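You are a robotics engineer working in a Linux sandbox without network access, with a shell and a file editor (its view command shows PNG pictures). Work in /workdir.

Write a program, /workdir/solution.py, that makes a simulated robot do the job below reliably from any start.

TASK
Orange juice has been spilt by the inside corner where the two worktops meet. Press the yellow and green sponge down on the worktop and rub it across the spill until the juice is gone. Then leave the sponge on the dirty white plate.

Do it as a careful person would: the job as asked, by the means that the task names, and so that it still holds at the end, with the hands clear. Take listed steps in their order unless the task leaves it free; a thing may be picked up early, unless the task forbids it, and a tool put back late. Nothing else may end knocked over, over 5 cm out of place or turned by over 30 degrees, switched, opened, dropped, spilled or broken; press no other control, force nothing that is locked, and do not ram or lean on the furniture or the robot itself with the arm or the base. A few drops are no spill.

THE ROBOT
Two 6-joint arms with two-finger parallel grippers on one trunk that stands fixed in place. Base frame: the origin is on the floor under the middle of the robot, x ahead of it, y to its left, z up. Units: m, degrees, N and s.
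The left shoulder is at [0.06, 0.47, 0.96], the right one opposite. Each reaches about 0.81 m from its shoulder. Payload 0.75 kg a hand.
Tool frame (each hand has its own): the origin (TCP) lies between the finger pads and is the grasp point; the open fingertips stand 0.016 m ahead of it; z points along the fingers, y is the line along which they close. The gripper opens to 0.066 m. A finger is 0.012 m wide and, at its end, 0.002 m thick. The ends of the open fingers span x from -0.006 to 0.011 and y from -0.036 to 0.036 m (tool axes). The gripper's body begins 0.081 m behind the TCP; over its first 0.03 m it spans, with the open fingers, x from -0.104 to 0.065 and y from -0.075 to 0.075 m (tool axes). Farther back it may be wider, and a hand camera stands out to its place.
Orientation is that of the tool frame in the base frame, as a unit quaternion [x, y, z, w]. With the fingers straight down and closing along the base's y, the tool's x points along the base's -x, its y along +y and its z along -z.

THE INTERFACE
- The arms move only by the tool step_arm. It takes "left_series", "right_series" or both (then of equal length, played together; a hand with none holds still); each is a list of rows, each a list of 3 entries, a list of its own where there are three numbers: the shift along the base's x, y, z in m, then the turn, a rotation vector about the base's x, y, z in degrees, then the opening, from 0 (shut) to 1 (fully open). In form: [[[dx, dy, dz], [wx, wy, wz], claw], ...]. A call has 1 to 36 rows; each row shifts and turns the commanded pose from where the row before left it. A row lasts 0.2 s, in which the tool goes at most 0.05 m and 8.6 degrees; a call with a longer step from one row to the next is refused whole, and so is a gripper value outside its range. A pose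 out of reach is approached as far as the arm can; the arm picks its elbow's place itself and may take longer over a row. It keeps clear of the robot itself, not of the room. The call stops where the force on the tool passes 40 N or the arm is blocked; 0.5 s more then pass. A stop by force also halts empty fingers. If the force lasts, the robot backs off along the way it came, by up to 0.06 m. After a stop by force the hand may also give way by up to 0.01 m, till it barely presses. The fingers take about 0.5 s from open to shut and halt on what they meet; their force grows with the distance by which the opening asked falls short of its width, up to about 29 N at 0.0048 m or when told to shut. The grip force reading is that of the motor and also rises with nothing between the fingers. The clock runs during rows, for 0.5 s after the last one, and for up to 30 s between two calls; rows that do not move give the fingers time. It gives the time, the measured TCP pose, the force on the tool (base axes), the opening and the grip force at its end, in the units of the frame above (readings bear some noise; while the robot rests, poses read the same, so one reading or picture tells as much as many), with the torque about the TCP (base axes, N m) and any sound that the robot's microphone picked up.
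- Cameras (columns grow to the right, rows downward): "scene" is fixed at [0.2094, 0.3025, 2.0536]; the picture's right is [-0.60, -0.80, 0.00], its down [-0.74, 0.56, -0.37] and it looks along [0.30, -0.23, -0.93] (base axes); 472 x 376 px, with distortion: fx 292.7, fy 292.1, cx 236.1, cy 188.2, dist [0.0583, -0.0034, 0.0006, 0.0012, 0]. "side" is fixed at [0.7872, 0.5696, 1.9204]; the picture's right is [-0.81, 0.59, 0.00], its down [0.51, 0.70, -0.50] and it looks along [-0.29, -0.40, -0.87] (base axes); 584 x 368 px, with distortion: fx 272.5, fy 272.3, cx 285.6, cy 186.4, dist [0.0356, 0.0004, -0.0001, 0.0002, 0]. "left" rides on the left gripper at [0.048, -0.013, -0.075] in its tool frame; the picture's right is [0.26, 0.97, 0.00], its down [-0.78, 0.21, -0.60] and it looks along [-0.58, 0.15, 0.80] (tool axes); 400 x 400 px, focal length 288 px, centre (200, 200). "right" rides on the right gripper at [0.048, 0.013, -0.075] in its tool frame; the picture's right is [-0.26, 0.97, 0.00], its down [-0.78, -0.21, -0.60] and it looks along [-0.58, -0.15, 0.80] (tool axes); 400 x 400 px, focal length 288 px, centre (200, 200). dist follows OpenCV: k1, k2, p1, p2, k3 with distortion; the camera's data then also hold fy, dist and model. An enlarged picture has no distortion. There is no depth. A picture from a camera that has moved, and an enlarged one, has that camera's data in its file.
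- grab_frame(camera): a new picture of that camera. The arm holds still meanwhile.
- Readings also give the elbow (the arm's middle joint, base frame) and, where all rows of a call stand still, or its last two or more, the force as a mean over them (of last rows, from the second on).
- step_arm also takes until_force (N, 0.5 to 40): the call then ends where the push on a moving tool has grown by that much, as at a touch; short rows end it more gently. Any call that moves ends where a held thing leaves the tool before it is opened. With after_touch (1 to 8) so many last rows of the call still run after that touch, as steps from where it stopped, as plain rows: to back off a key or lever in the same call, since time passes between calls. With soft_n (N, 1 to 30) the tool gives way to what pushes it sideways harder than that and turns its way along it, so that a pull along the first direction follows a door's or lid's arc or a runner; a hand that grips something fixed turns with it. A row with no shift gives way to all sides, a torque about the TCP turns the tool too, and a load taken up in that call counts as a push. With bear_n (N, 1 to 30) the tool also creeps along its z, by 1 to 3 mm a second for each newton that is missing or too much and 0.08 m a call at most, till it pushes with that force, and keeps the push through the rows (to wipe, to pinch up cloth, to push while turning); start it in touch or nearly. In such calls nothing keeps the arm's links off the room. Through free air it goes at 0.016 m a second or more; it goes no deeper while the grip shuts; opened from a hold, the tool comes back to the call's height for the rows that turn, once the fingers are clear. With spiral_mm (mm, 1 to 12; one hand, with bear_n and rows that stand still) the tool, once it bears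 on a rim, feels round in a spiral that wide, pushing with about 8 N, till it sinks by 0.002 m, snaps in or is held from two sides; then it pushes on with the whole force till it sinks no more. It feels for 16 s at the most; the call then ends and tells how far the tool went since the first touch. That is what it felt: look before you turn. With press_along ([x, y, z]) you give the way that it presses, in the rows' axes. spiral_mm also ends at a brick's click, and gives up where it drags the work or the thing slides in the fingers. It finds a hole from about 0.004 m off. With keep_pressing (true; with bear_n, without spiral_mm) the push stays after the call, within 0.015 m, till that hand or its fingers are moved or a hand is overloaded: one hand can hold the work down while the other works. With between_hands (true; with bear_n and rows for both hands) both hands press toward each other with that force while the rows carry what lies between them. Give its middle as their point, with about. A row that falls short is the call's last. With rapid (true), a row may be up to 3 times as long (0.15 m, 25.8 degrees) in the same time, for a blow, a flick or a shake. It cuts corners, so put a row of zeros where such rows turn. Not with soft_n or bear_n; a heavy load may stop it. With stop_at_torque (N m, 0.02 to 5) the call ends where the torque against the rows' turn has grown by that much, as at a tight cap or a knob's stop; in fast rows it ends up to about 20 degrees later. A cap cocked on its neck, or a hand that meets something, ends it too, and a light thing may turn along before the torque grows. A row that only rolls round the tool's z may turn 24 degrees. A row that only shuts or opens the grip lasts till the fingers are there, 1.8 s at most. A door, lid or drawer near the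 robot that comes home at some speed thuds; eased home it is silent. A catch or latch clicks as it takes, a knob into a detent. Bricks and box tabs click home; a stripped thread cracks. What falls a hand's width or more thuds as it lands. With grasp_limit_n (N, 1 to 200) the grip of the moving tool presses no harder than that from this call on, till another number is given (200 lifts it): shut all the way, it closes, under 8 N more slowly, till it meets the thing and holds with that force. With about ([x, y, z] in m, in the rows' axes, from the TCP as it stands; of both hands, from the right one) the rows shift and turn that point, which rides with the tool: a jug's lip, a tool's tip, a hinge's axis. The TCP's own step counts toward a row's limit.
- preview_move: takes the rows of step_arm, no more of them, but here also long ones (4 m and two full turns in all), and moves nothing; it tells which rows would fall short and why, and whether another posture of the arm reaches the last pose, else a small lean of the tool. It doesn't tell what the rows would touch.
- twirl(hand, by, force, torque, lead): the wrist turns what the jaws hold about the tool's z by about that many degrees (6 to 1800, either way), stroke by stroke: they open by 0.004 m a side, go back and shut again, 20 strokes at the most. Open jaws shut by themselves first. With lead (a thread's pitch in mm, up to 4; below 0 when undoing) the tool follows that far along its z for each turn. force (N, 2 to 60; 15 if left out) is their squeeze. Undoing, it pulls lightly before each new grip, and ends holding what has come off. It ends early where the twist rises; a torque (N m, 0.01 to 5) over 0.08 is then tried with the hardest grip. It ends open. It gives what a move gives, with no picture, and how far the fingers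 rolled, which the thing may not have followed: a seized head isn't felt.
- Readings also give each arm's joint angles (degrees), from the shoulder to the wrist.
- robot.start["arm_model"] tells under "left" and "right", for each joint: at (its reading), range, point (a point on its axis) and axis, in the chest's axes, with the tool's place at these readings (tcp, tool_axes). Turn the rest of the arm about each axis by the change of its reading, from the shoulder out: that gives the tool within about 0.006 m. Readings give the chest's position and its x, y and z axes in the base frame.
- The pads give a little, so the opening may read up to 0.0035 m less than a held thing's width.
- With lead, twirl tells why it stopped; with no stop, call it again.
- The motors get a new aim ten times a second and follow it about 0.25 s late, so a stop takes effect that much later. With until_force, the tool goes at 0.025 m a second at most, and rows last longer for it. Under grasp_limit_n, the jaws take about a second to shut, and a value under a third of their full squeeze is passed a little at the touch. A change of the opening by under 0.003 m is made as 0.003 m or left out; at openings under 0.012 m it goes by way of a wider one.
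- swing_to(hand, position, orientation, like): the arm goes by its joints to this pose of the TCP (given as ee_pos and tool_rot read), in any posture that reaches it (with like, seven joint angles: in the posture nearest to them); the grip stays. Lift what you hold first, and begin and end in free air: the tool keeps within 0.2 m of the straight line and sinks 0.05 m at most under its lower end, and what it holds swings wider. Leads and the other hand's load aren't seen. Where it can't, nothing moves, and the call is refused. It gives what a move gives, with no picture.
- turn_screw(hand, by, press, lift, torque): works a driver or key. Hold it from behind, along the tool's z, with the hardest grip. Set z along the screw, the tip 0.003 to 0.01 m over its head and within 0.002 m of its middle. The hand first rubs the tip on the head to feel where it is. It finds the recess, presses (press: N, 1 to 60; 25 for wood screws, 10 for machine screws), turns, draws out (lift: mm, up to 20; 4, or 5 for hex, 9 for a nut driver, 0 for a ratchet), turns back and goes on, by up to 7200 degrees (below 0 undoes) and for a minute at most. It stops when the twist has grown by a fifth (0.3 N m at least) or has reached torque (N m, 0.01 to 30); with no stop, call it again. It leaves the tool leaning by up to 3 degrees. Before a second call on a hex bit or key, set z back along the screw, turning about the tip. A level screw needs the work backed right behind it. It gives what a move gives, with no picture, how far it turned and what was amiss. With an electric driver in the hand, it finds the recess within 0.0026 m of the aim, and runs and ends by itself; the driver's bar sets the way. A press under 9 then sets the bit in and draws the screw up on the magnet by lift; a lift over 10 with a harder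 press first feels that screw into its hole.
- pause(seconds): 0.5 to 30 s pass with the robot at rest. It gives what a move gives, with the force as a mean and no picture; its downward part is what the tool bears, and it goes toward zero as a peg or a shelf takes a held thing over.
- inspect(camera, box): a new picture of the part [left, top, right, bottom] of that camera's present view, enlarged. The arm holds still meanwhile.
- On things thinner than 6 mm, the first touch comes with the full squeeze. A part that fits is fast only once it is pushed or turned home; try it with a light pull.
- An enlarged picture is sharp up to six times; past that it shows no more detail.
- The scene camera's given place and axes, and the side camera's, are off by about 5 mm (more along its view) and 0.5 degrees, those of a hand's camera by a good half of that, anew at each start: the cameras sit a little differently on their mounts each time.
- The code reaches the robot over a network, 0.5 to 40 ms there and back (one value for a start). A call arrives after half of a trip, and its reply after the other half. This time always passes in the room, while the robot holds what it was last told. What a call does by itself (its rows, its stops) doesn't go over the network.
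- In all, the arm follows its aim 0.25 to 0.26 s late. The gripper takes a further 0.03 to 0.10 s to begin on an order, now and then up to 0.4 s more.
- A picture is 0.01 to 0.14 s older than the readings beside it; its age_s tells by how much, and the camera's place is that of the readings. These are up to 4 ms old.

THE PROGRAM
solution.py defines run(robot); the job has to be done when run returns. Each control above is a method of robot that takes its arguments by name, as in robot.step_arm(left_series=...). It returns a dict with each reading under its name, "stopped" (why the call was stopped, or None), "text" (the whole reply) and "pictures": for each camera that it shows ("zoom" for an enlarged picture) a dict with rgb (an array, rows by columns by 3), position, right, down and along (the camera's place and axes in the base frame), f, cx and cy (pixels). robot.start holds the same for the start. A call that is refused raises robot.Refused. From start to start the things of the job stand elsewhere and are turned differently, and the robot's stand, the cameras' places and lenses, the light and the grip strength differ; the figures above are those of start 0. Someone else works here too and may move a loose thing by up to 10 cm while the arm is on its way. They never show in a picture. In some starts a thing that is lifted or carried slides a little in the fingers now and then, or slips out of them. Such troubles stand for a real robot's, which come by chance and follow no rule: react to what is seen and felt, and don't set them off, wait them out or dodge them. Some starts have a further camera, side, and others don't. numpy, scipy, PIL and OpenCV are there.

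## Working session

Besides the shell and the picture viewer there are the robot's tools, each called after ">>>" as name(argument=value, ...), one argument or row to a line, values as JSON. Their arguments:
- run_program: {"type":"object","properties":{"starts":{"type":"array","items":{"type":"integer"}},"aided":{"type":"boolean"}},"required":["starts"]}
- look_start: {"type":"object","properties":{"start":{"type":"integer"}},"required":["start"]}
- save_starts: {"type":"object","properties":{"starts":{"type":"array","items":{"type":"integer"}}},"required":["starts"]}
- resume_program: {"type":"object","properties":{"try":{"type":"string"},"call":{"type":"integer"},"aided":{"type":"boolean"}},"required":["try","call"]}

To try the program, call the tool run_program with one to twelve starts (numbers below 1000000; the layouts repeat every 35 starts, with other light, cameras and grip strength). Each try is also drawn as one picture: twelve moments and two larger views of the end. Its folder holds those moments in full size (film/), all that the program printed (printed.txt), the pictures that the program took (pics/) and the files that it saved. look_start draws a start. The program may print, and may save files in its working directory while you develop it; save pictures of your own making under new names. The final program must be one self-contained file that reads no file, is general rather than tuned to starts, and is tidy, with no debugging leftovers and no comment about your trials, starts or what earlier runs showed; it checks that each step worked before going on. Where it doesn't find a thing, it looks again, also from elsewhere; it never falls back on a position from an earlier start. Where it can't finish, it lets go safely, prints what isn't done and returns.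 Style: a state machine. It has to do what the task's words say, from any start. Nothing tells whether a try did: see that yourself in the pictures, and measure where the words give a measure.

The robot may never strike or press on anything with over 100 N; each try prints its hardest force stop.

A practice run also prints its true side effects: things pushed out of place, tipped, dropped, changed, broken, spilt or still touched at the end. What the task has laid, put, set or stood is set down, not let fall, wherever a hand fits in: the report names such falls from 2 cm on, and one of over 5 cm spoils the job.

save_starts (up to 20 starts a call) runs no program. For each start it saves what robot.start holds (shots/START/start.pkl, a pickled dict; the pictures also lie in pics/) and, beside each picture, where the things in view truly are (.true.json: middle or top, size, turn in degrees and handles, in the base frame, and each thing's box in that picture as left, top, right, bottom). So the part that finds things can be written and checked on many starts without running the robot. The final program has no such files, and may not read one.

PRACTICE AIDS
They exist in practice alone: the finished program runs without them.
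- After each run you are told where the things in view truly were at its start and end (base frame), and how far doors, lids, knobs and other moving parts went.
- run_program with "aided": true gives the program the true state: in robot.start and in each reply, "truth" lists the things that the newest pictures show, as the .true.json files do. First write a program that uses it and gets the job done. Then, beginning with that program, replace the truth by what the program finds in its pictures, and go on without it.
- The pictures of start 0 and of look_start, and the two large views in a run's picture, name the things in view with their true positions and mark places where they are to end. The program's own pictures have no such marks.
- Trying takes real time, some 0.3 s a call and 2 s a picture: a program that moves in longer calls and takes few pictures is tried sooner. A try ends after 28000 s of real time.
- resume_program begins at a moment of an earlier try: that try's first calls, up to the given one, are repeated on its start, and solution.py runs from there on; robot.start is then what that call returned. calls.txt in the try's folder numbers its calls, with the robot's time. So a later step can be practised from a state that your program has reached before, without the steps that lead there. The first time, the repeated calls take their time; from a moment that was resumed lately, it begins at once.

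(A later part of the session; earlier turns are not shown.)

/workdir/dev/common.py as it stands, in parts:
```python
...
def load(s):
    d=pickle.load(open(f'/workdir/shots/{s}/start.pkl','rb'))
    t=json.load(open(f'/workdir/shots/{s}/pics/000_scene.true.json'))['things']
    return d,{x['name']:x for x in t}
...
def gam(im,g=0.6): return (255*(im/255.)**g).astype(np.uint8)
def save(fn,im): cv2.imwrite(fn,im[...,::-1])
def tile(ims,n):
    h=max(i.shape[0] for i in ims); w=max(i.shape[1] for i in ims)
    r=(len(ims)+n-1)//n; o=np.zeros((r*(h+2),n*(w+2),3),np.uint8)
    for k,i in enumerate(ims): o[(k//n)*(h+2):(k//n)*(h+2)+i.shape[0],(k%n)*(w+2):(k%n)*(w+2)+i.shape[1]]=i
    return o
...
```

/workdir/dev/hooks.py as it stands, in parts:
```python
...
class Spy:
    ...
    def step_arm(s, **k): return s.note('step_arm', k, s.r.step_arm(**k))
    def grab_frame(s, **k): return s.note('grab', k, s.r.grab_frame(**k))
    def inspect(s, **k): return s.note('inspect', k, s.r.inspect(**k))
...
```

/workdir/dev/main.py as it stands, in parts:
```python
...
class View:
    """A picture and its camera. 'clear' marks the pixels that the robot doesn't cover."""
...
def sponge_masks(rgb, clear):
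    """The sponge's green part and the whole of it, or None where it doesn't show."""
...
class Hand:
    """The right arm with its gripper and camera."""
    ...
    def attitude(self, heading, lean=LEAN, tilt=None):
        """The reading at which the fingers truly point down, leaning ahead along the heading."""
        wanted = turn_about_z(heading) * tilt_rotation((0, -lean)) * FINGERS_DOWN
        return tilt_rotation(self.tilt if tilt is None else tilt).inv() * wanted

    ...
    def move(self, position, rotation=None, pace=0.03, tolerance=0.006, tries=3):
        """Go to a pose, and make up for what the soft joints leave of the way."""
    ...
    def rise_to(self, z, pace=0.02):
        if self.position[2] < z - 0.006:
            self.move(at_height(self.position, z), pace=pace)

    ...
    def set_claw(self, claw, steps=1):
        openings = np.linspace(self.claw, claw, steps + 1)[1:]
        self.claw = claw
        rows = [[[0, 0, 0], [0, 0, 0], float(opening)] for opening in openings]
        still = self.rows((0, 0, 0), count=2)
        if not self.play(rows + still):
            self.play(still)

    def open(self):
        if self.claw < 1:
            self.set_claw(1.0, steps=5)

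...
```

```bash
cd /workdir; awk '/== place/{f=1} f' runs/022_start33/log.txt | cut -c1-200 | head -70; cat dev/vl.py
```

```text
== place t137.3 pic 24
  . pic 24 true sponge [0.459, -0.725, 0.93] 0.949 rel [0.006 0.    0.017] [[0.46, -0.23, 0.91]]
  . pic 25 true sponge [0.459, -0.725, 0.93] 0.949 rel [0.006 0.    0.017] [[0.46, -0.23, 0.91]]
  spot_plate 0.91 [ 0.46   -0.2275]
  spot_plate 0.84 [ 0.46   -0.2325]
  . t138.3 n1 d[0.     0.     0.0193] c0.30 p[0.4597, -0.7272, 0.9611] F[-10.9, 4.4, -5.0] gap 0.0226 gf 12.7   
  . t139.1 n1 d[-0.0008  0.0008  0.0061] c0.30 p[0.4595, -0.7259, 0.9635] F[-6.6, 2.0, -6.6] gap 0.0226 gf 12.1   
  FAULT dropped
  . t149.0 n1 d[0 0 0] c0.30 p[0.4613, -0.3308, 0.998] F[-2.4, 0.2, -7.4] gap 0.0198 gf 0.1   
The sponge slipped out of the fingers.
== recover t149.0 pic 26
  . t151.2 n7 d[0. 0. 0.] c1.00 p[0.4615, -0.3308, 0.9985] F[6.6, 2.1, -1.9] gap 0.0658 gf 0.1   
== survey t151.2 pic 26
  . t154.9 n16 d[-0.2615 -0.3492  0.1215] c1.00 p[0.2031, -0.6752, 1.1328] F[-4.0, 7.4, -9.9] gap 0.0658 gf 0.0   
  . t155.6 n1 d[-0.0031 -0.0048 -0.0128] c1.00 p[0.1978, -0.6818, 1.1234] F[-2.2, 0.2, 6.0] gap 0.0658 gf 0.0   
  . pic 26 true sponge [0.449, -0.343, 0.93] 0.959 rel [-0.047  0.416  0.2  ] [[0.46, -0.23, 0.91]]
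  . pic 27 true sponge [0.449, -0.343, 0.93] 0.959 rel [-0.047  0.416  0.2  ] [[0.46, -0.23, 0.91]]
  spot_sponge 1.20 [ 0.4488 -0.3552  0.9158] -11
  spot_sponge 1.75 [ 0.4599 -0.3497  0.9158] -11
  spot_plate 0.80 [ 0.46  -0.225]
  spot_plate 0.75 [ 0.46 -0.23]
== align t155.6 pic 28
  . t160.6 n21 d[ 0.1785  0.3476 -0.0869] c1.00 p[0.3726, -0.338, 1.0309] F[-9.7, -6.2, -3.2] gap 0.0658 gf 0.0   
  . pic 28 true sponge [0.449, -0.343, 0.93] 0.959 rel [-0.051  0.009  0.116] [[0.46, -0.23, 0.91]]
  spot_sponge 1.64 [ 0.4706 -0.3559  0.9158] -11
  fit_sponge misfit 1.88 at [ 0.4389 -0.3929  0.9115] h -14.4 z0.0315 tilt [-21.1  10.5]
  fit_sponge misfit 5.13 at [ 0.4309 -0.32    0.9554] h -19.4 z0.062 tilt [18.9  2.5]
== survey t160.6 pic 29
  . t164.1 n14 d[-0.1726 -0.342   0.0891] c1.00 p[0.2038, -0.6709, 1.1199] F[-4.1, 7.8, -8.9] gap 0.0658 gf 0.1   
  . pic 29 true sponge [0.449, -0.343, 0.93] 0.959 rel [-0.048  0.401  0.201] [[0.46, -0.23, 0.91]]
  . pic 30 true sponge [0.449, -0.343, 0.93] 0.959 rel [-0.048  0.401  0.201] [[0.46, -0.23, 0.91]]
  spot_sponge 1.20 [ 0.4473 -0.3545  0.9158] -12
  spot_sponge 1.74 [ 0.459  -0.3491  0.9158] -10
  spot_plate 0.80 [ 0.46  -0.225]
  spot_plate 0.75 [ 0.46 -0.23]
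== align t164.1 pic 31
  . t168.8 n20 d[ 0.1714  0.3361 -0.0834] c1.00 p[0.3744, -0.3425, 1.0367] F[-9.6, -5.6, -3.1] gap 0.0658 gf 0.0   
  . pic 31 true sponge [0.449, -0.343, 0.93] 0.959 rel [-0.046  0.012  0.121] [[0.46, -0.23, 0.91]]
  spot_sponge 1.65 [ 0.4706 -0.355   0.9158] -11
  fit_sponge misfit 1.70 at [ 0.438  -0.3935  0.9123] h -14.7 z0.0315 tilt [-21.1   9.9]
  fit_sponge misfit 4.83 at [ 0.4291 -0.3185  0.956 ] h -19.6 z0.062 tilt [18.9  3.9]
== survey t168.8 pic 32
  . t172.1 n13 d[-0.1744 -0.3375  0.0833] c1.00 p[0.2037, -0.6758, 1.121] F[-4.0, 8.0, -8.6] gap 0.0658 gf 0.0   
  . pic 32 true sponge [0.449, -0.343, 0.93] 0.959 rel [-0.046  0.406  0.201] [[0.46, -0.23, 0.91]]
  . pic 33 true sponge [0.449, -0.343, 0.93] 0.959 rel [-0.046  0.406  0.201] [[0.46, -0.23, 0.91]]
  spot_sponge 1.21 [ 0.4474 -0.3549  0.9158] -11
  spot_sponge 1.74 [ 0.4592 -0.349   0.9158] -10
  spot_plate 0.80 [ 0.46  -0.225]
  spot_plate 0.76 [ 0.46 -0.23]
== align t172.1 pic 34
  . t176.9 n20 d[ 0.1717  0.341  -0.0845] c1.00 p[0.3709, -0.3384, 1.0349] F[-8.7, -6.5, -4.0] gap 0.0658 gf 0.0   
  . pic 34 true sponge [0.449, -0.343, 0.93] 0.959 rel [-0.05   0.009  0.121] [[0.46, -0.23, 0.91]]
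  spot_sponge 1.64 [ 0.4702 -0.356   0.9158] -12
  fit_sponge misfit 1.82 at [ 0.4387 -0.3941  0.9121] h -14.3 z0.0315 tilt [-21.1  10.1]
  fit_sponge misfit 4.99 at [ 0.4252 -0.3194  0.956 ] h -19.7 z0.062 tilt [18.9  5.3]
== survey t176.9 pic 35
  . t180.3 n14 d[-0.1709 -0.3416  0.0851] c1.00 p[0.2048, -0.6748, 1.1236] F[-4.5, 7.6, -9.0] gap 0.0658 gf 0.0   
  . pic 35 true sponge [0.449, -0.343, 0.93] 0.959 rel [-0.046  0.403  0.207] [[0.46, -0.23, 0.91]]
  . pic 36 true sponge [0.449, -0.343, 0.93] 0.959 rel [-0.046  0.403  0.207] [[0.46, -0.23, 0.91]]
  spot_sponge 1.22 [ 0.4491 -0.3556  0.9158] -11
  spot_sponge 1.74 [ 0.459  -0.349   0.9158] -10
  spot_plate 0.80 [ 0.46  -0.225]
  spot_plate 0.75 [ 0.46 -0.23]
== align t180.3 pic 37
  . t185.1 n20 d[ 0.1703  0.3396 -0.0871] c1.00 p[0.3711, -0.3412, 1.0346] F[-9.6, -6.0, -5.1] gap 0.0658 gf 0.1   
  . pic 37 true sponge [0.449, -0.343, 0.93] 0.959 rel [-0.05   0.012  0.12 ] [[0.46, -0.23, 0.91]]
  spot_sponge 1.64 [ 0.4707 -0.3554  0.9158] -11
  fit_sponge misfit 1.76 at [ 0.4393 -0.3932  0.9119] h -14.5 z0.0315 tilt [-21.1   9.8]
  fit_sponge misfit 4.92 at [ 0.4313 -0.3192  0.9551] h -19.5 z0.062 tilt [18.9  2.6]
== survey t185.1 pic 38
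import sys; sys.path.insert(0,'/workdir/dev')
from common import *
L=pickle.load(open(sys.argv[1]+'/log.pkl','rb'))
idx=[int(i) for i in sys.argv[3:]] or range(len(L))
def rs(im,h=300):
    s=h/max(im.shape[:2]); return cv2.resize(im,None,fx=s,fy=s,interpolation=cv2.INTER_AREA)
save('/workdir/dev/a.png',tile([lab(gam(rs(L[i]['pic']['rgb'],330)),f"{i} {L[i]['tag']}") for i in idx],int(sys.argv[2])))
```

```bash
cd /workdir; ls runs/022_start27 runs/022_start27/film | head -40; grep -n "" runs/022_start27/calls.txt | sed -n 30,45p | cut -c1-400; grep -h -B2 -A1 "left the tool" runs/014*/log.txt runs/017*/log.txt runs/018*/log.txt | cut -c1-200
```

```text
runs/022_start27:
calls.txt
film
film.png
log.pkl
log.txt
pics
printed.txt
solution.py

runs/022_start27/film:
00_0s.png
01_13s.png
02_29s.png
03_41s.png
04_58s.png
05_70s.png
06_76s.png
07_102s.png
08_123s.png
09_149s.png
10_174s.png
11_191s.png
30:30 30.8 s step_arm
31:31 33.0 s step_arm
32:32 33.9 s step_arm
33:33 34.6 s step_arm
34:34 35.4 s step_arm
35:35 35.4 s grab_frame
36:36 35.4 s grab_frame
37:37 36.1 s step_arm
38:38 39.3 s step_arm
39:39 40.0 s step_arm
40:40 40.7 s step_arm
41:41 42.2 s step_arm
42:42 46.4 s step_arm
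43:43 47.5 s step_arm
44:44 49.0 s step_arm
45:45 49.9 s step_arm
== grasp t31.6 pic 13
  . t32.8 n3 d[ 0.      0.     -0.0145] c1.00 p[0.4192, -0.4605, 0.9263] F[2.3, -0.1, 7.4] gap 0.066 gf 0.0   
  . t35.1 n3 d[0. 0. 0.] c0.30 p[0.4193, -0.4605, 0.9257] F[4.5, -0.2, 2.5] gap 0.0218 gf 16.4  stopped in row 3 (right hand): the held thing left the tool; the commanded pose is now the 
  . t36.0 n2 d[0. 0. 0.] c0.30 p[0.4194, -0.4605, 0.9258] F[4.1, 0.0, 2.7] gap 0.0217 gf 16.1   
--
== grasp t167.0 pic 37
  . t168.2 n3 d[ 0.0025  0.005  -0.0148] c1.00 p[0.48, -0.3229, 0.9306] F[0.9, -0.3, 7.2] gap 0.0658 gf 0.1   
  . t170.1 n3 d[0. 0. 0.] c0.30 p[0.4793, -0.3222, 0.9287] F[1.7, 0.8, 0.6] gap 0.0211 gf 8.0  stopped in row 2 (right hand): the held thing left the tool; the commanded pose is now the 
  . t171.0 n2 d[0. 0. 0.] c0.30 p[0.4793, -0.3222, 0.9287] F[0.2, -0.1, -0.7] gap 0.0211 gf 7.7   
--
== grasp t185.4 pic 43
  . t186.4 n2 d[ 0.      0.     -0.0136] c1.00 p[0.4542, -0.351, 0.9525] F[2.1, -0.1, 5.5] gap 0.066 gf 0.0   
  . t188.0 n3 d[0. 0. 0.] c0.30 p[0.4538, -0.3505, 0.9507] F[0.8, -0.3, 1.3] gap 0.0189 gf 6.6  stopped in row 1 (right hand): the held thing left the tool; the commanded pose is now the 
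  . t188.9 n2 d[0. 0. 0.] c0.30 p[0.4538, -0.3505, 0.9507] F[-0.1, -0.7, 1.3] gap 0.0189 gf 7.1   
--
== grasp t250.4 pic 73
  . t251.4 n2 d[ 0.      0.     -0.0126] c1.00 p[0.4558, -0.3513, 0.9513] F[1.6, 0.7, 6.6] gap 0.066 gf 0.0   
  . t253.1 n3 d[0. 0. 0.] c0.30 p[0.4553, -0.3511, 0.9495] F[-2.3, 0.4, -1.1] gap 0.0189 gf 6.1  stopped in row 1 (right hand): the held thing left the tool; the commanded pose is now the 
  . t254.0 n2 d[0. 0. 0.] c0.30 p[0.4553, -0.3511, 0.9496] F[-2.1, -1.5, -0.6] gap 0.0189 gf 6.9   
--
  . t312.8 n3 d[ 0.      0.     -0.0153] c1.00 p[0.441, -0.3521, 0.9552] F[1.1, 1.4, 6.6] gap 0.066 gf 0.1   
  . t313.5 n1 d[ 0.      0.     -0.0044] c1.00 p[0.441, -0.3519, 0.9506] F[1.1, 0.5, 6.0] gap 0.066 gf 0.1   
  . t315.2 n3 d[0. 0. 0.] c0.30 p[0.4411, -0.3519, 0.9489] F[-2.7, 0.1, -0.8] gap 0.0216 gf 5.2  stopped in row 2 (right hand): the held thing left the tool; the commanded pose is now the 
  . t316.4 n2 d[0. 0. 0.] c0.30 p[0.441, -0.3528, 0.949] F[-2.3, -0.8, -2.0] gap 0.0158 gf 8.9  stopped in row 2 (right hand): the held thing left the tool; the commanded pose is now the 
== recover t316.4 pic 102
--
  . t366.5 n2 d[ 0.      0.     -0.0128] c1.00 p[0.4527, -0.3545, 0.9527] F[0.2, -0.1, 6.3] gap 0.066 gf 0.0   
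  . t367.3 n1 d[ 0.      0.     -0.0012] c1.00 p[0.4523, -0.3547, 0.95] F[2.7, 0.9, 5.7] gap 0.066 gf 0.0   
  . t368.7 n3 d[0. 0. 0.] c0.30 p[0.4522, -0.3544, 0.9488] F[0.0, 0.4, 0.5] gap 0.0189 gf 6.9  stopped in row 2 (right hand): the held thing left the tool; the commanded pose is now the 
  . t369.6 n2 d[0. 0. 0.] c0.30 p[0.4523, -0.3544, 0.9489] F[0.1, 1.0, 1.7] gap 0.0189 gf 7.1   
--
== grasp t406.2 pic 143
  . t407.2 n2 d[ 0.      0.     -0.0135] c1.00 p[0.4425, -0.3573, 0.9513] F[1.8, 0.1, 6.9] gap 0.066 gf 0.1   
  . t408.7 n3 d[0. 0. 0.] c0.30 p[0.443, -0.3572, 0.9502] F[0.0, 1.1, 0.3] gap 0.0196 gf 5.9  stopped in row 1 (right hand): the held thing left the tool; the commanded pose is now the 
  . t409.7 n2 d[0. 0. 0.] c0.30 p[0.443, -0.3571, 0.9503] F[-0.4, 0.3, 1.1] gap 0.0196 gf 6.3   
--
  . t435.6 n3 d[ 0.      0.     -0.0148] c1.00 p[0.4414, -0.3576, 0.953] F[0.7, 1.0, 7.1] gap 0.066 gf 0.0   
  . t436.4 n1 d[ 0.      0.     -0.0018] c1.00 p[0.4417, -0.3573, 0.9502] F[0.8, 2.3, 6.3] gap 0.066 gf 0.1   
  . t437.9 n3 d[0. 0. 0.] c0.30 p[0.4421, -0.3572, 0.9488] F[0.1, 1.6, 0.7] gap 0.0189 gf 6.8  stopped in row 1 (right hand): the held thing left the tool; the commanded pose is now the 
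  . t438.8 n2 d[0. 0. 0.] c0.30 p[0.4421, -0.3571, 0.9488] F[0.1, 0.5, 0.5] gap 0.0189 gf 6.8   
--
== check t97.7 pic 17
  . t98.4 n1 d[0.     0.     0.0152] c0.30 p[0.3175, -0.5516, 0.9301] F[0.9, -3.2, -6.6] gap 0.0211 gf 9.0   
  . t100.1 n1 d[ 0.0074 -0.0078  0.0112] c0.30 p[0.3262, -0.5564, 0.94] F[-2.7, 0.4, 0.6] gap 0.0218 gf 7.9  stopped in row 1 (right hand): the held thing left the tool; the commanded pose is now the 
  . t102.2 n8 d[ 0.0293 -0.184   0.0013] c0.30 p[0.355, -0.7369, 0.9394] F[-9.4, 7.3, -0.1] gap 0.0214 gf 8.4   
```

```bash
cd /workdir; python3 dev/vl.py runs/022_start33 3 26 27 28
```

```text
(no output)
```

View /workdir/dev/a.png

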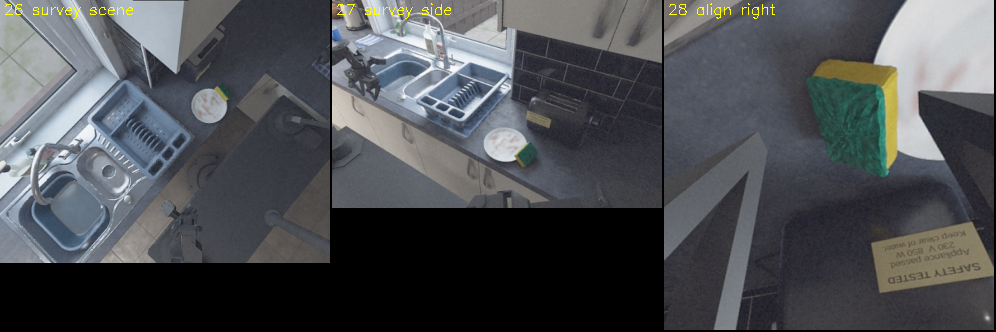

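```bash
cd /workdir; cat > solution.py <<'E'
def run(robot):
    print(robot.start["text"])
    for c in ("right",):
        robot.grab_frame(camera=c)
    z=[0,0,0]
    r=robot.step_arm(right_series=[[z,z,0.3]]*3); print(r["text"])
    r=robot.step_arm(right_series=[[[0,0,0.015],z,0.3]]*4); print(r["text"])
    robot.grab_frame(camera="right")
    robot.inspect(camera="scene", box=[300,70,380,150])
E
```

```text
(no output)
```

>>> resume_program(
  try="022_start27",
  call=31,
  aided=true,
)

```text
start 27: the program ran to its end; ended at 35 s after 5 calls; force stops 0; side effects: sponge is still touched; picture: runs/023_start27/film.png
truly, at the start (base frame, m): scouring sponge middle [0.42, -0.46, 0.916]; side plate middle [0.438, -0.317, 0.91], turned -180.0 degrees; dish rack middle [0.604, 0.081, 0.943], turned -90.0 degrees; waste knob middle [0.399, 0.401, 0.91], turned to 70.0 degrees (shut 0.0, open 70.0)
truly, at the end (base frame, m): scouring sponge middle [0.419, -0.459, 0.96]; side plate middle [0.438, -0.317, 0.91], turned -180.0 degrees; toaster middle [0.632, -0.445, 0.993], turned -90.0 degrees; toaster lever middle [0.632, -0.497, 1.011], slid to -0.0 (shut 0.0, open 0.056); browning dial middle [0.632, -0.589, 0.945], turned to 60.0 degrees (shut 0.0, open 240.0); waste knob middle [0.399, 0.401, 0.91], turned to 70.0 degrees (shut 0.0, open 70.0); toaster cord middle [0.721, -0.684, 0.91]
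truly, parts that move: waste knob turns from 0 (shut) to 70 (open) degrees: 70 at the start, 70 to 70 on the way, 70 at the end; toaster lever slides from 0 (shut) to 56 (open) mm: -0 at the start, -0 to -0 on the way, -0 at the end; browning dial turns from 0 (shut) to 240 (open) degrees: 60 at the start, 60 to 60 on the way, 60 at the end; right pan cupboard door turns from 0 (shut) to 88 (open) degrees: 0 at the start, 0 to 0 on the way, 0 at the end
.4, 1.7, -1.7]
left_mean force: [2.52, -3.33, 1.09]
left_ft_torque: [-0.32, -0.12, -0.06]
left_finger_gap: 0.066
left_gripper_force: 0.1
left_joint angles: [49.8, -17.7, 0.0, 90.1, 0.1, 108.2, 49.6]
left_elbow: [0.0379, 0.4958, 1.264]
right_ee_pos: [0.4221, -0.4613, 0.9277]
right_tool_rot: [-0.003, 0.992, -0.027, 0.126]
right_force: [0.2, -0.6, 3.5]
right_mean force: [0.33, -0.05, 5.58]
right_ft_torque: [0.11, 0.35, -0.06]
right_finger_gap: 0.0177
right_gripper_force: 24.0
right_joint angles: [3.5, -2.2, 0.0, 120.3, -5.2, 47.7, 6.1]
right_elbow: [0.108, -0.467, 1.262]
right joints allow a turn about the tool's z of: [170.0, -180.0]
chest position: [-0.0002, 0.0, 0.9598]
chest axes: [[1.0, 0.0, 0.0001], [0.0, 1.0, -0.0001], [-0.0001, 0.0001, 1.0]]
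stopped in row 2 (right hand): the held thing left the tool; the commanded pose is now the measured one
time: 34.1
left_ee_pos: [0.2208, 0.2796, 1.155]
left_tool_rot: [0.001, 1.0, 0.003, -0.003]
left_force: [-0.4, 2.3, -1.6]
left_mean force: [0.14, 1.48, -1.74]
left_ft_torque: [-0.27, -0.12, -0.05]
left_finger_gap: 0.066
left_gripper_force: 0.0
left_joint angles: [49.8, -17.7, 0.0, 90.1, 0.1, 108.2, 49.6]
left_elbow: [0.0379, 0.4958, 1.264]
right_ee_pos: [0.4224, -0.4613, 0.928]
right_tool_rot: [-0.003, 0.992, -0.027, 0.127]
right_force: [2.3, -0.3, 3.7]
right_mean force: [0.58, -1.05, 2.77]
right_ft_torque: [0.12, 0.24, -0.07]
right_finger_gap: 0.0177
right_gripper_force: 24.2
right_joint angles: [3.5, -2.2, 0.0, 120.3, -5.2, 47.7, 6.1]
right_elbow: [0.108, -0.467, 1.262]
right joints allow a turn about the tool's z of: [170.0, -180.0]
chest position: [-0.0002, 0.0, 0.9598]
chest axes: [[1.0, 0.0, 0.0001], [0.0, 1.0, -0.0001], [-0.0001, 0.0001, 1.0]]
time: 35.5
left_ee_pos: [0.2208, 0.2796, 1.155]
left_tool_rot: [0.001, 1.0, 0.003, -0.003]
left_force: [0.0, 1.6, -1.7]
left_ft_torque: [-0.29, -0.1, -0.07]
left_finger_gap: 0.066
left_gripper_force: 0.0
left_joint angles: [49.8, -17.7, 0.0, 90.1, 0.1, 108.3, 49.6]
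left_elbow: [0.0379, 0.4958, 1.264]
right_ee_pos: [0.4207, -0.4607, 0.9767]
right_tool_rot: [-0.003, 0.993, -0.027, 0.113]
right_force: [2.2, 0.1, -8.3]
right_ft_torque: [-0.08, -0.27, 0.04]
right_finger_gap: 0.017
right_gripper_force: 22.7
right_joint angles: [3.6, -5.3, 0.0, 113.5, -4.4, 59.1, 5.0]
right_elbow: [0.091, -0.468, 1.2639]
right joints allow a turn about the tool's z of: [170.0, -180.0]
chest position: [-0.0001, -0.0001, 0.9598]
chest axes: [[1.0, 0.0, 0.0], [0.0, 1.0, 0.0], [0.0, 0.0, 1.0]]
```

```bash
cd /workdir; ls runs/023_start27/pics; python3 - <<'E'
import sys; sys.path.insert(0,'/workdir/dev')
from common import *
import glob
ims=[cv2.cvtColor(cv2.imread(f),cv2.COLOR_BGR2RGB) for f in sorted(glob.glob('/workdir/runs/023_start27/pics/*.png')) if 'right' in f or 'zoom' in f]
print(len(ims))
save('/workdir/dev/a.png',tile([gam(cv2.resize(i,(400,400))) for i in ims[-3:]],3))
E
```

```text
038_right.json
038_right.png
042_right.json
042_right.png
043_zoom.json
043_zoom.png
3
```

View /workdir/dev/a.png

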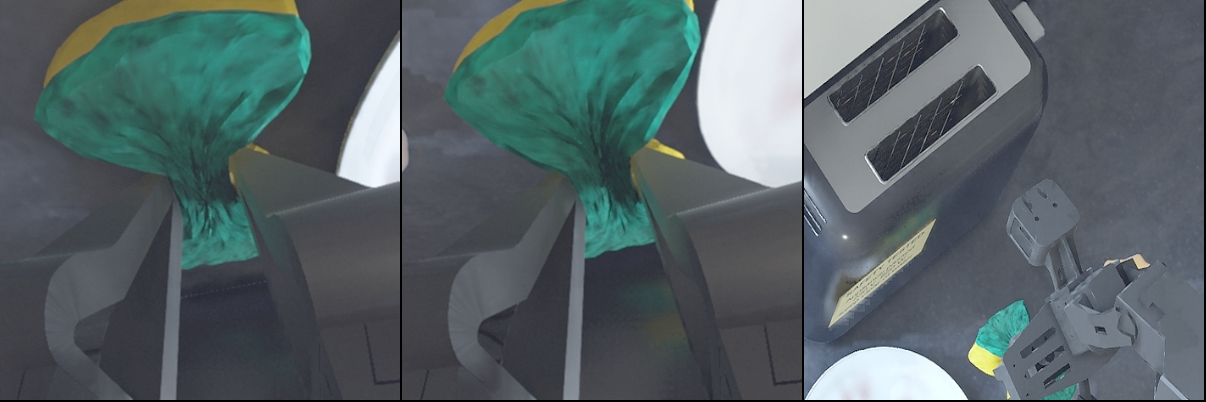

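```bash
cd /workdir; grep -n "" runs/022_start8/calls.txt | sed -n 66,78p; cat > dev/t_wedge.py <<'E'

def run(robot):
    np.set_printoptions(precision=3, suppress=True)
    hand = Hand(robot); hand.tilt=np.array([3.,-2.])
    def show(tag):
        r = robot.grab_frame(camera="right"); v=View(r["pictures"]["right"])
        m = sponge_masks(v.rgb, v.clear)
        t=[x for x in r["truth"] if "sponge" in x["name"]]
        print(tag, hand.position, "share %.2f" % (0 if m is None else m[1].mean()), t and (t[0]["centre"], t[0]["top_z"]), "grip", hand.grip, hand.reading["right_finger_gap"])
    show("start")
    hand.set_claw(0.3); show("regrip")
    hand.move(np.array([0.439,-0.207,0.97]), hand.attitude(0)); show("over")
    hand.move(np.array([0.439,-0.207,0.936]), pace=0.008, tolerance=0.003); show("down")
    hand.open(); show("open")
    hand.rise_to(0.9655, pace=0.01); show("up")
E
cat dev/main.py dev/t_wedge.py > solution.py
```

```text
66:66 123.6 s step_arm
67:67 124.5 s step_arm
68:68 125.3 s step_arm
69:69 129.2 s step_arm
70:70 130.6 s step_arm
71:71 131.7 s step_arm
72:72 131.7 s grab_frame
73:73 133.1 s step_arm
74:74 136.2 s step_arm
75:75 137.0 s step_arm
76:76 137.0 s grab_frame
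77:77 140.0 s step_arm
78:78 140.0 s grab_frame
```

>>> resume_program(
  try="022_start8",
  call=71,
  aided=true,
)

```text
start 8: the program ran to its end; ended at 144 s after 14 calls; force stops 0; side effects: none; picture: runs/024_start8/film.png
truly, at the start (base frame, m): scouring sponge middle [0.42, -0.46, 0.916]; side plate middle [0.418, -0.269, 0.91], turned -10.0 degrees; dish rack middle [0.604, 0.082, 0.943], turned -90.0 degrees; toaster middle [0.632, -0.445, 0.993], turned -90.0 degrees; toaster lever middle [0.632, -0.496, 1.011], slid to -0.0 (shut 0.0, open 0.056); waste knob middle [0.399, 0.401, 0.91], turned to 70.0 degrees (shut 0.0, open 70.0)
truly, at the end (base frame, m): scouring sponge middle [0.44, -0.21, 0.922]; side plate middle [0.439, -0.207, 0.91], turned -10.0 degrees; toaster middle [0.632, -0.445, 0.993], turned -90.0 degrees; dish rack middle [0.604, 0.082, 0.943], turned -90.0 degrees; waste knob middle [0.399, 0.401, 0.91], turned to 70.0 degrees (shut 0.0, open 70.0); toaster lever middle [0.632, -0.496, 1.011], slid to -0.0 (shut 0.0, open 0.056); browning dial middle [0.632, -0.589, 0.945], turned to 60.0 degrees (shut 0.0, open 240.0)
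truly, parts that move: toaster lever slides from 0 (shut) to 56 (open) mm: -0 at the start, -0 to -0 on the way, -0 at the end; waste knob turns from 0 (shut) to 70 (open) degrees: 70 at the start, 70 to 70 on the way, 70 at the end; browning dial turns from 0 (shut) to 240 (open) degrees: 60 at the start, 60 to 60 on the way, 60 at the end; right pan cupboard door turns from 0 (shut) to 88 (open) degrees: 0 at the start, 0 to 0 on the way, 0 at the end
start [ 0.432 -0.279  0.965] share 0.48 ([0.434, -0.278, 0.961], 0.987) grip 0.2 0.066
regrip [ 0.433 -0.278  0.968] share 0.35 ([0.434, -0.277, 0.963], 0.991) grip 14.9 0.0223
over [ 0.439 -0.207  0.97 ] share 0.35 ([0.441, -0.207, 0.965], 0.995) grip 14.3 0.0223
down [ 0.44  -0.207  0.936] share 0.36 ([0.441, -0.206, 0.932], 0.961) grip 14.8 0.0223
open [ 0.439 -0.207  0.936] share 0.40 ([0.44, -0.21, 0.922], 0.938) grip 0.1 0.066
up [ 0.439 -0.207  0.963] share 0.25 ([0.44, -0.21, 0.922], 0.938) grip 0.0 0.066
```

```bash
cd /workdir; cat > dev/pp.py <<'E'
import sys; sys.path.insert(0,'/workdir/dev')
from common import *
import glob
d=sorted(glob.glob('/workdir/runs/'+sys.argv[1]))[-1]; n=int(sys.argv[2])
ims=[cv2.cvtColor(cv2.imread(f),cv2.COLOR_BGR2RGB) for f in sorted(glob.glob(d+'/pics/*.png')) if 'right' in f or 'zoom' in f]
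save('/workdir/dev/a.png',tile([gam(cv2.resize(i,(250,250),interpolation=cv2.INTER_AREA)) for i in ims[-n:]],min(n,6)))
E
python3 dev/pp.py '024_*' 6
```

```text
(no output)
```

View /workdir/dev/a.png

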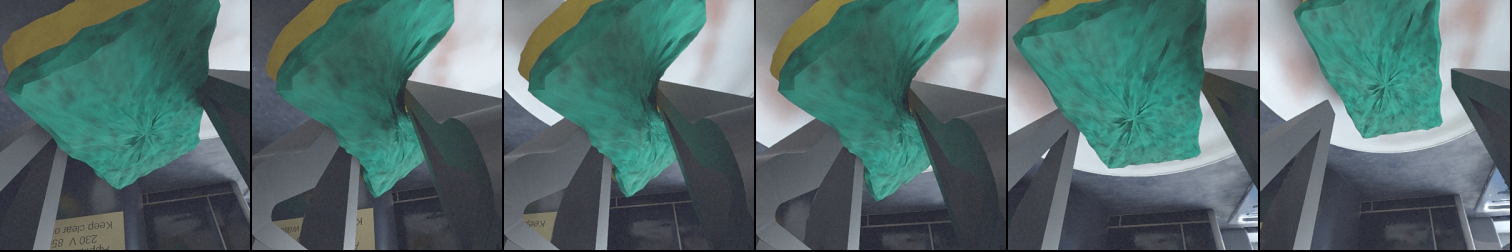

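```bash
cd /workdir; cat > dev/share.py <<'E'
import sys,glob,pickle; sys.path.insert(0,'/workdir/dev')
from main import *
out=[]
for d in sorted(glob.glob('/workdir/runs/0*_start*/log.pkl')):
    if int(d.split('/')[3][:3])<14: continue
    for i,e in enumerate(pickle.load(open(d,'rb'))):
        if e['tag'] in('place right','recover right'):
            v=View(e['pic']); m=sponge_masks(v.rgb,v.clear)
            t=[x for x in e['truth'] or [] if 'sponge' in x['name']]
            out.append((0 if m is None else m[1].mean(), d.split('/')[3], i, e['tag'][:5], round(e['pos'][2],3), t and t[0]['top_z']))
out.sort(reverse=True)
print(len(out), np.percentile([o[0] for o in out],[5,50,90]))
for o in out[:12]: print('%.2f'%o[0],*o[1:])
E
python3 dev/share.py
```

```text
94 [0.11381969 0.23165    0.25913687]
0.48 022_start8 12 place 0.965 0.987
0.29 021_start20 30 place 0.96 0.938
0.27 016_start30 28 place 0.966 0.95
0.27 022_start12 29 place 0.961 0.938
0.27 015_start20 28 place 0.964 0.938
0.26 017_start4 14 recov 0.957 0.932
0.26 022_start30 48 place 0.961 0.938
0.26 022_start16 18 place 0.966 0.962
0.26 018_start10 38 place 0.965 0.95
0.26 021_start12 30 place 0.962 0.938
0.26 015_start12 28 place 0.962 0.938
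0.26 014_start10 33 place 0.961 0.938
```

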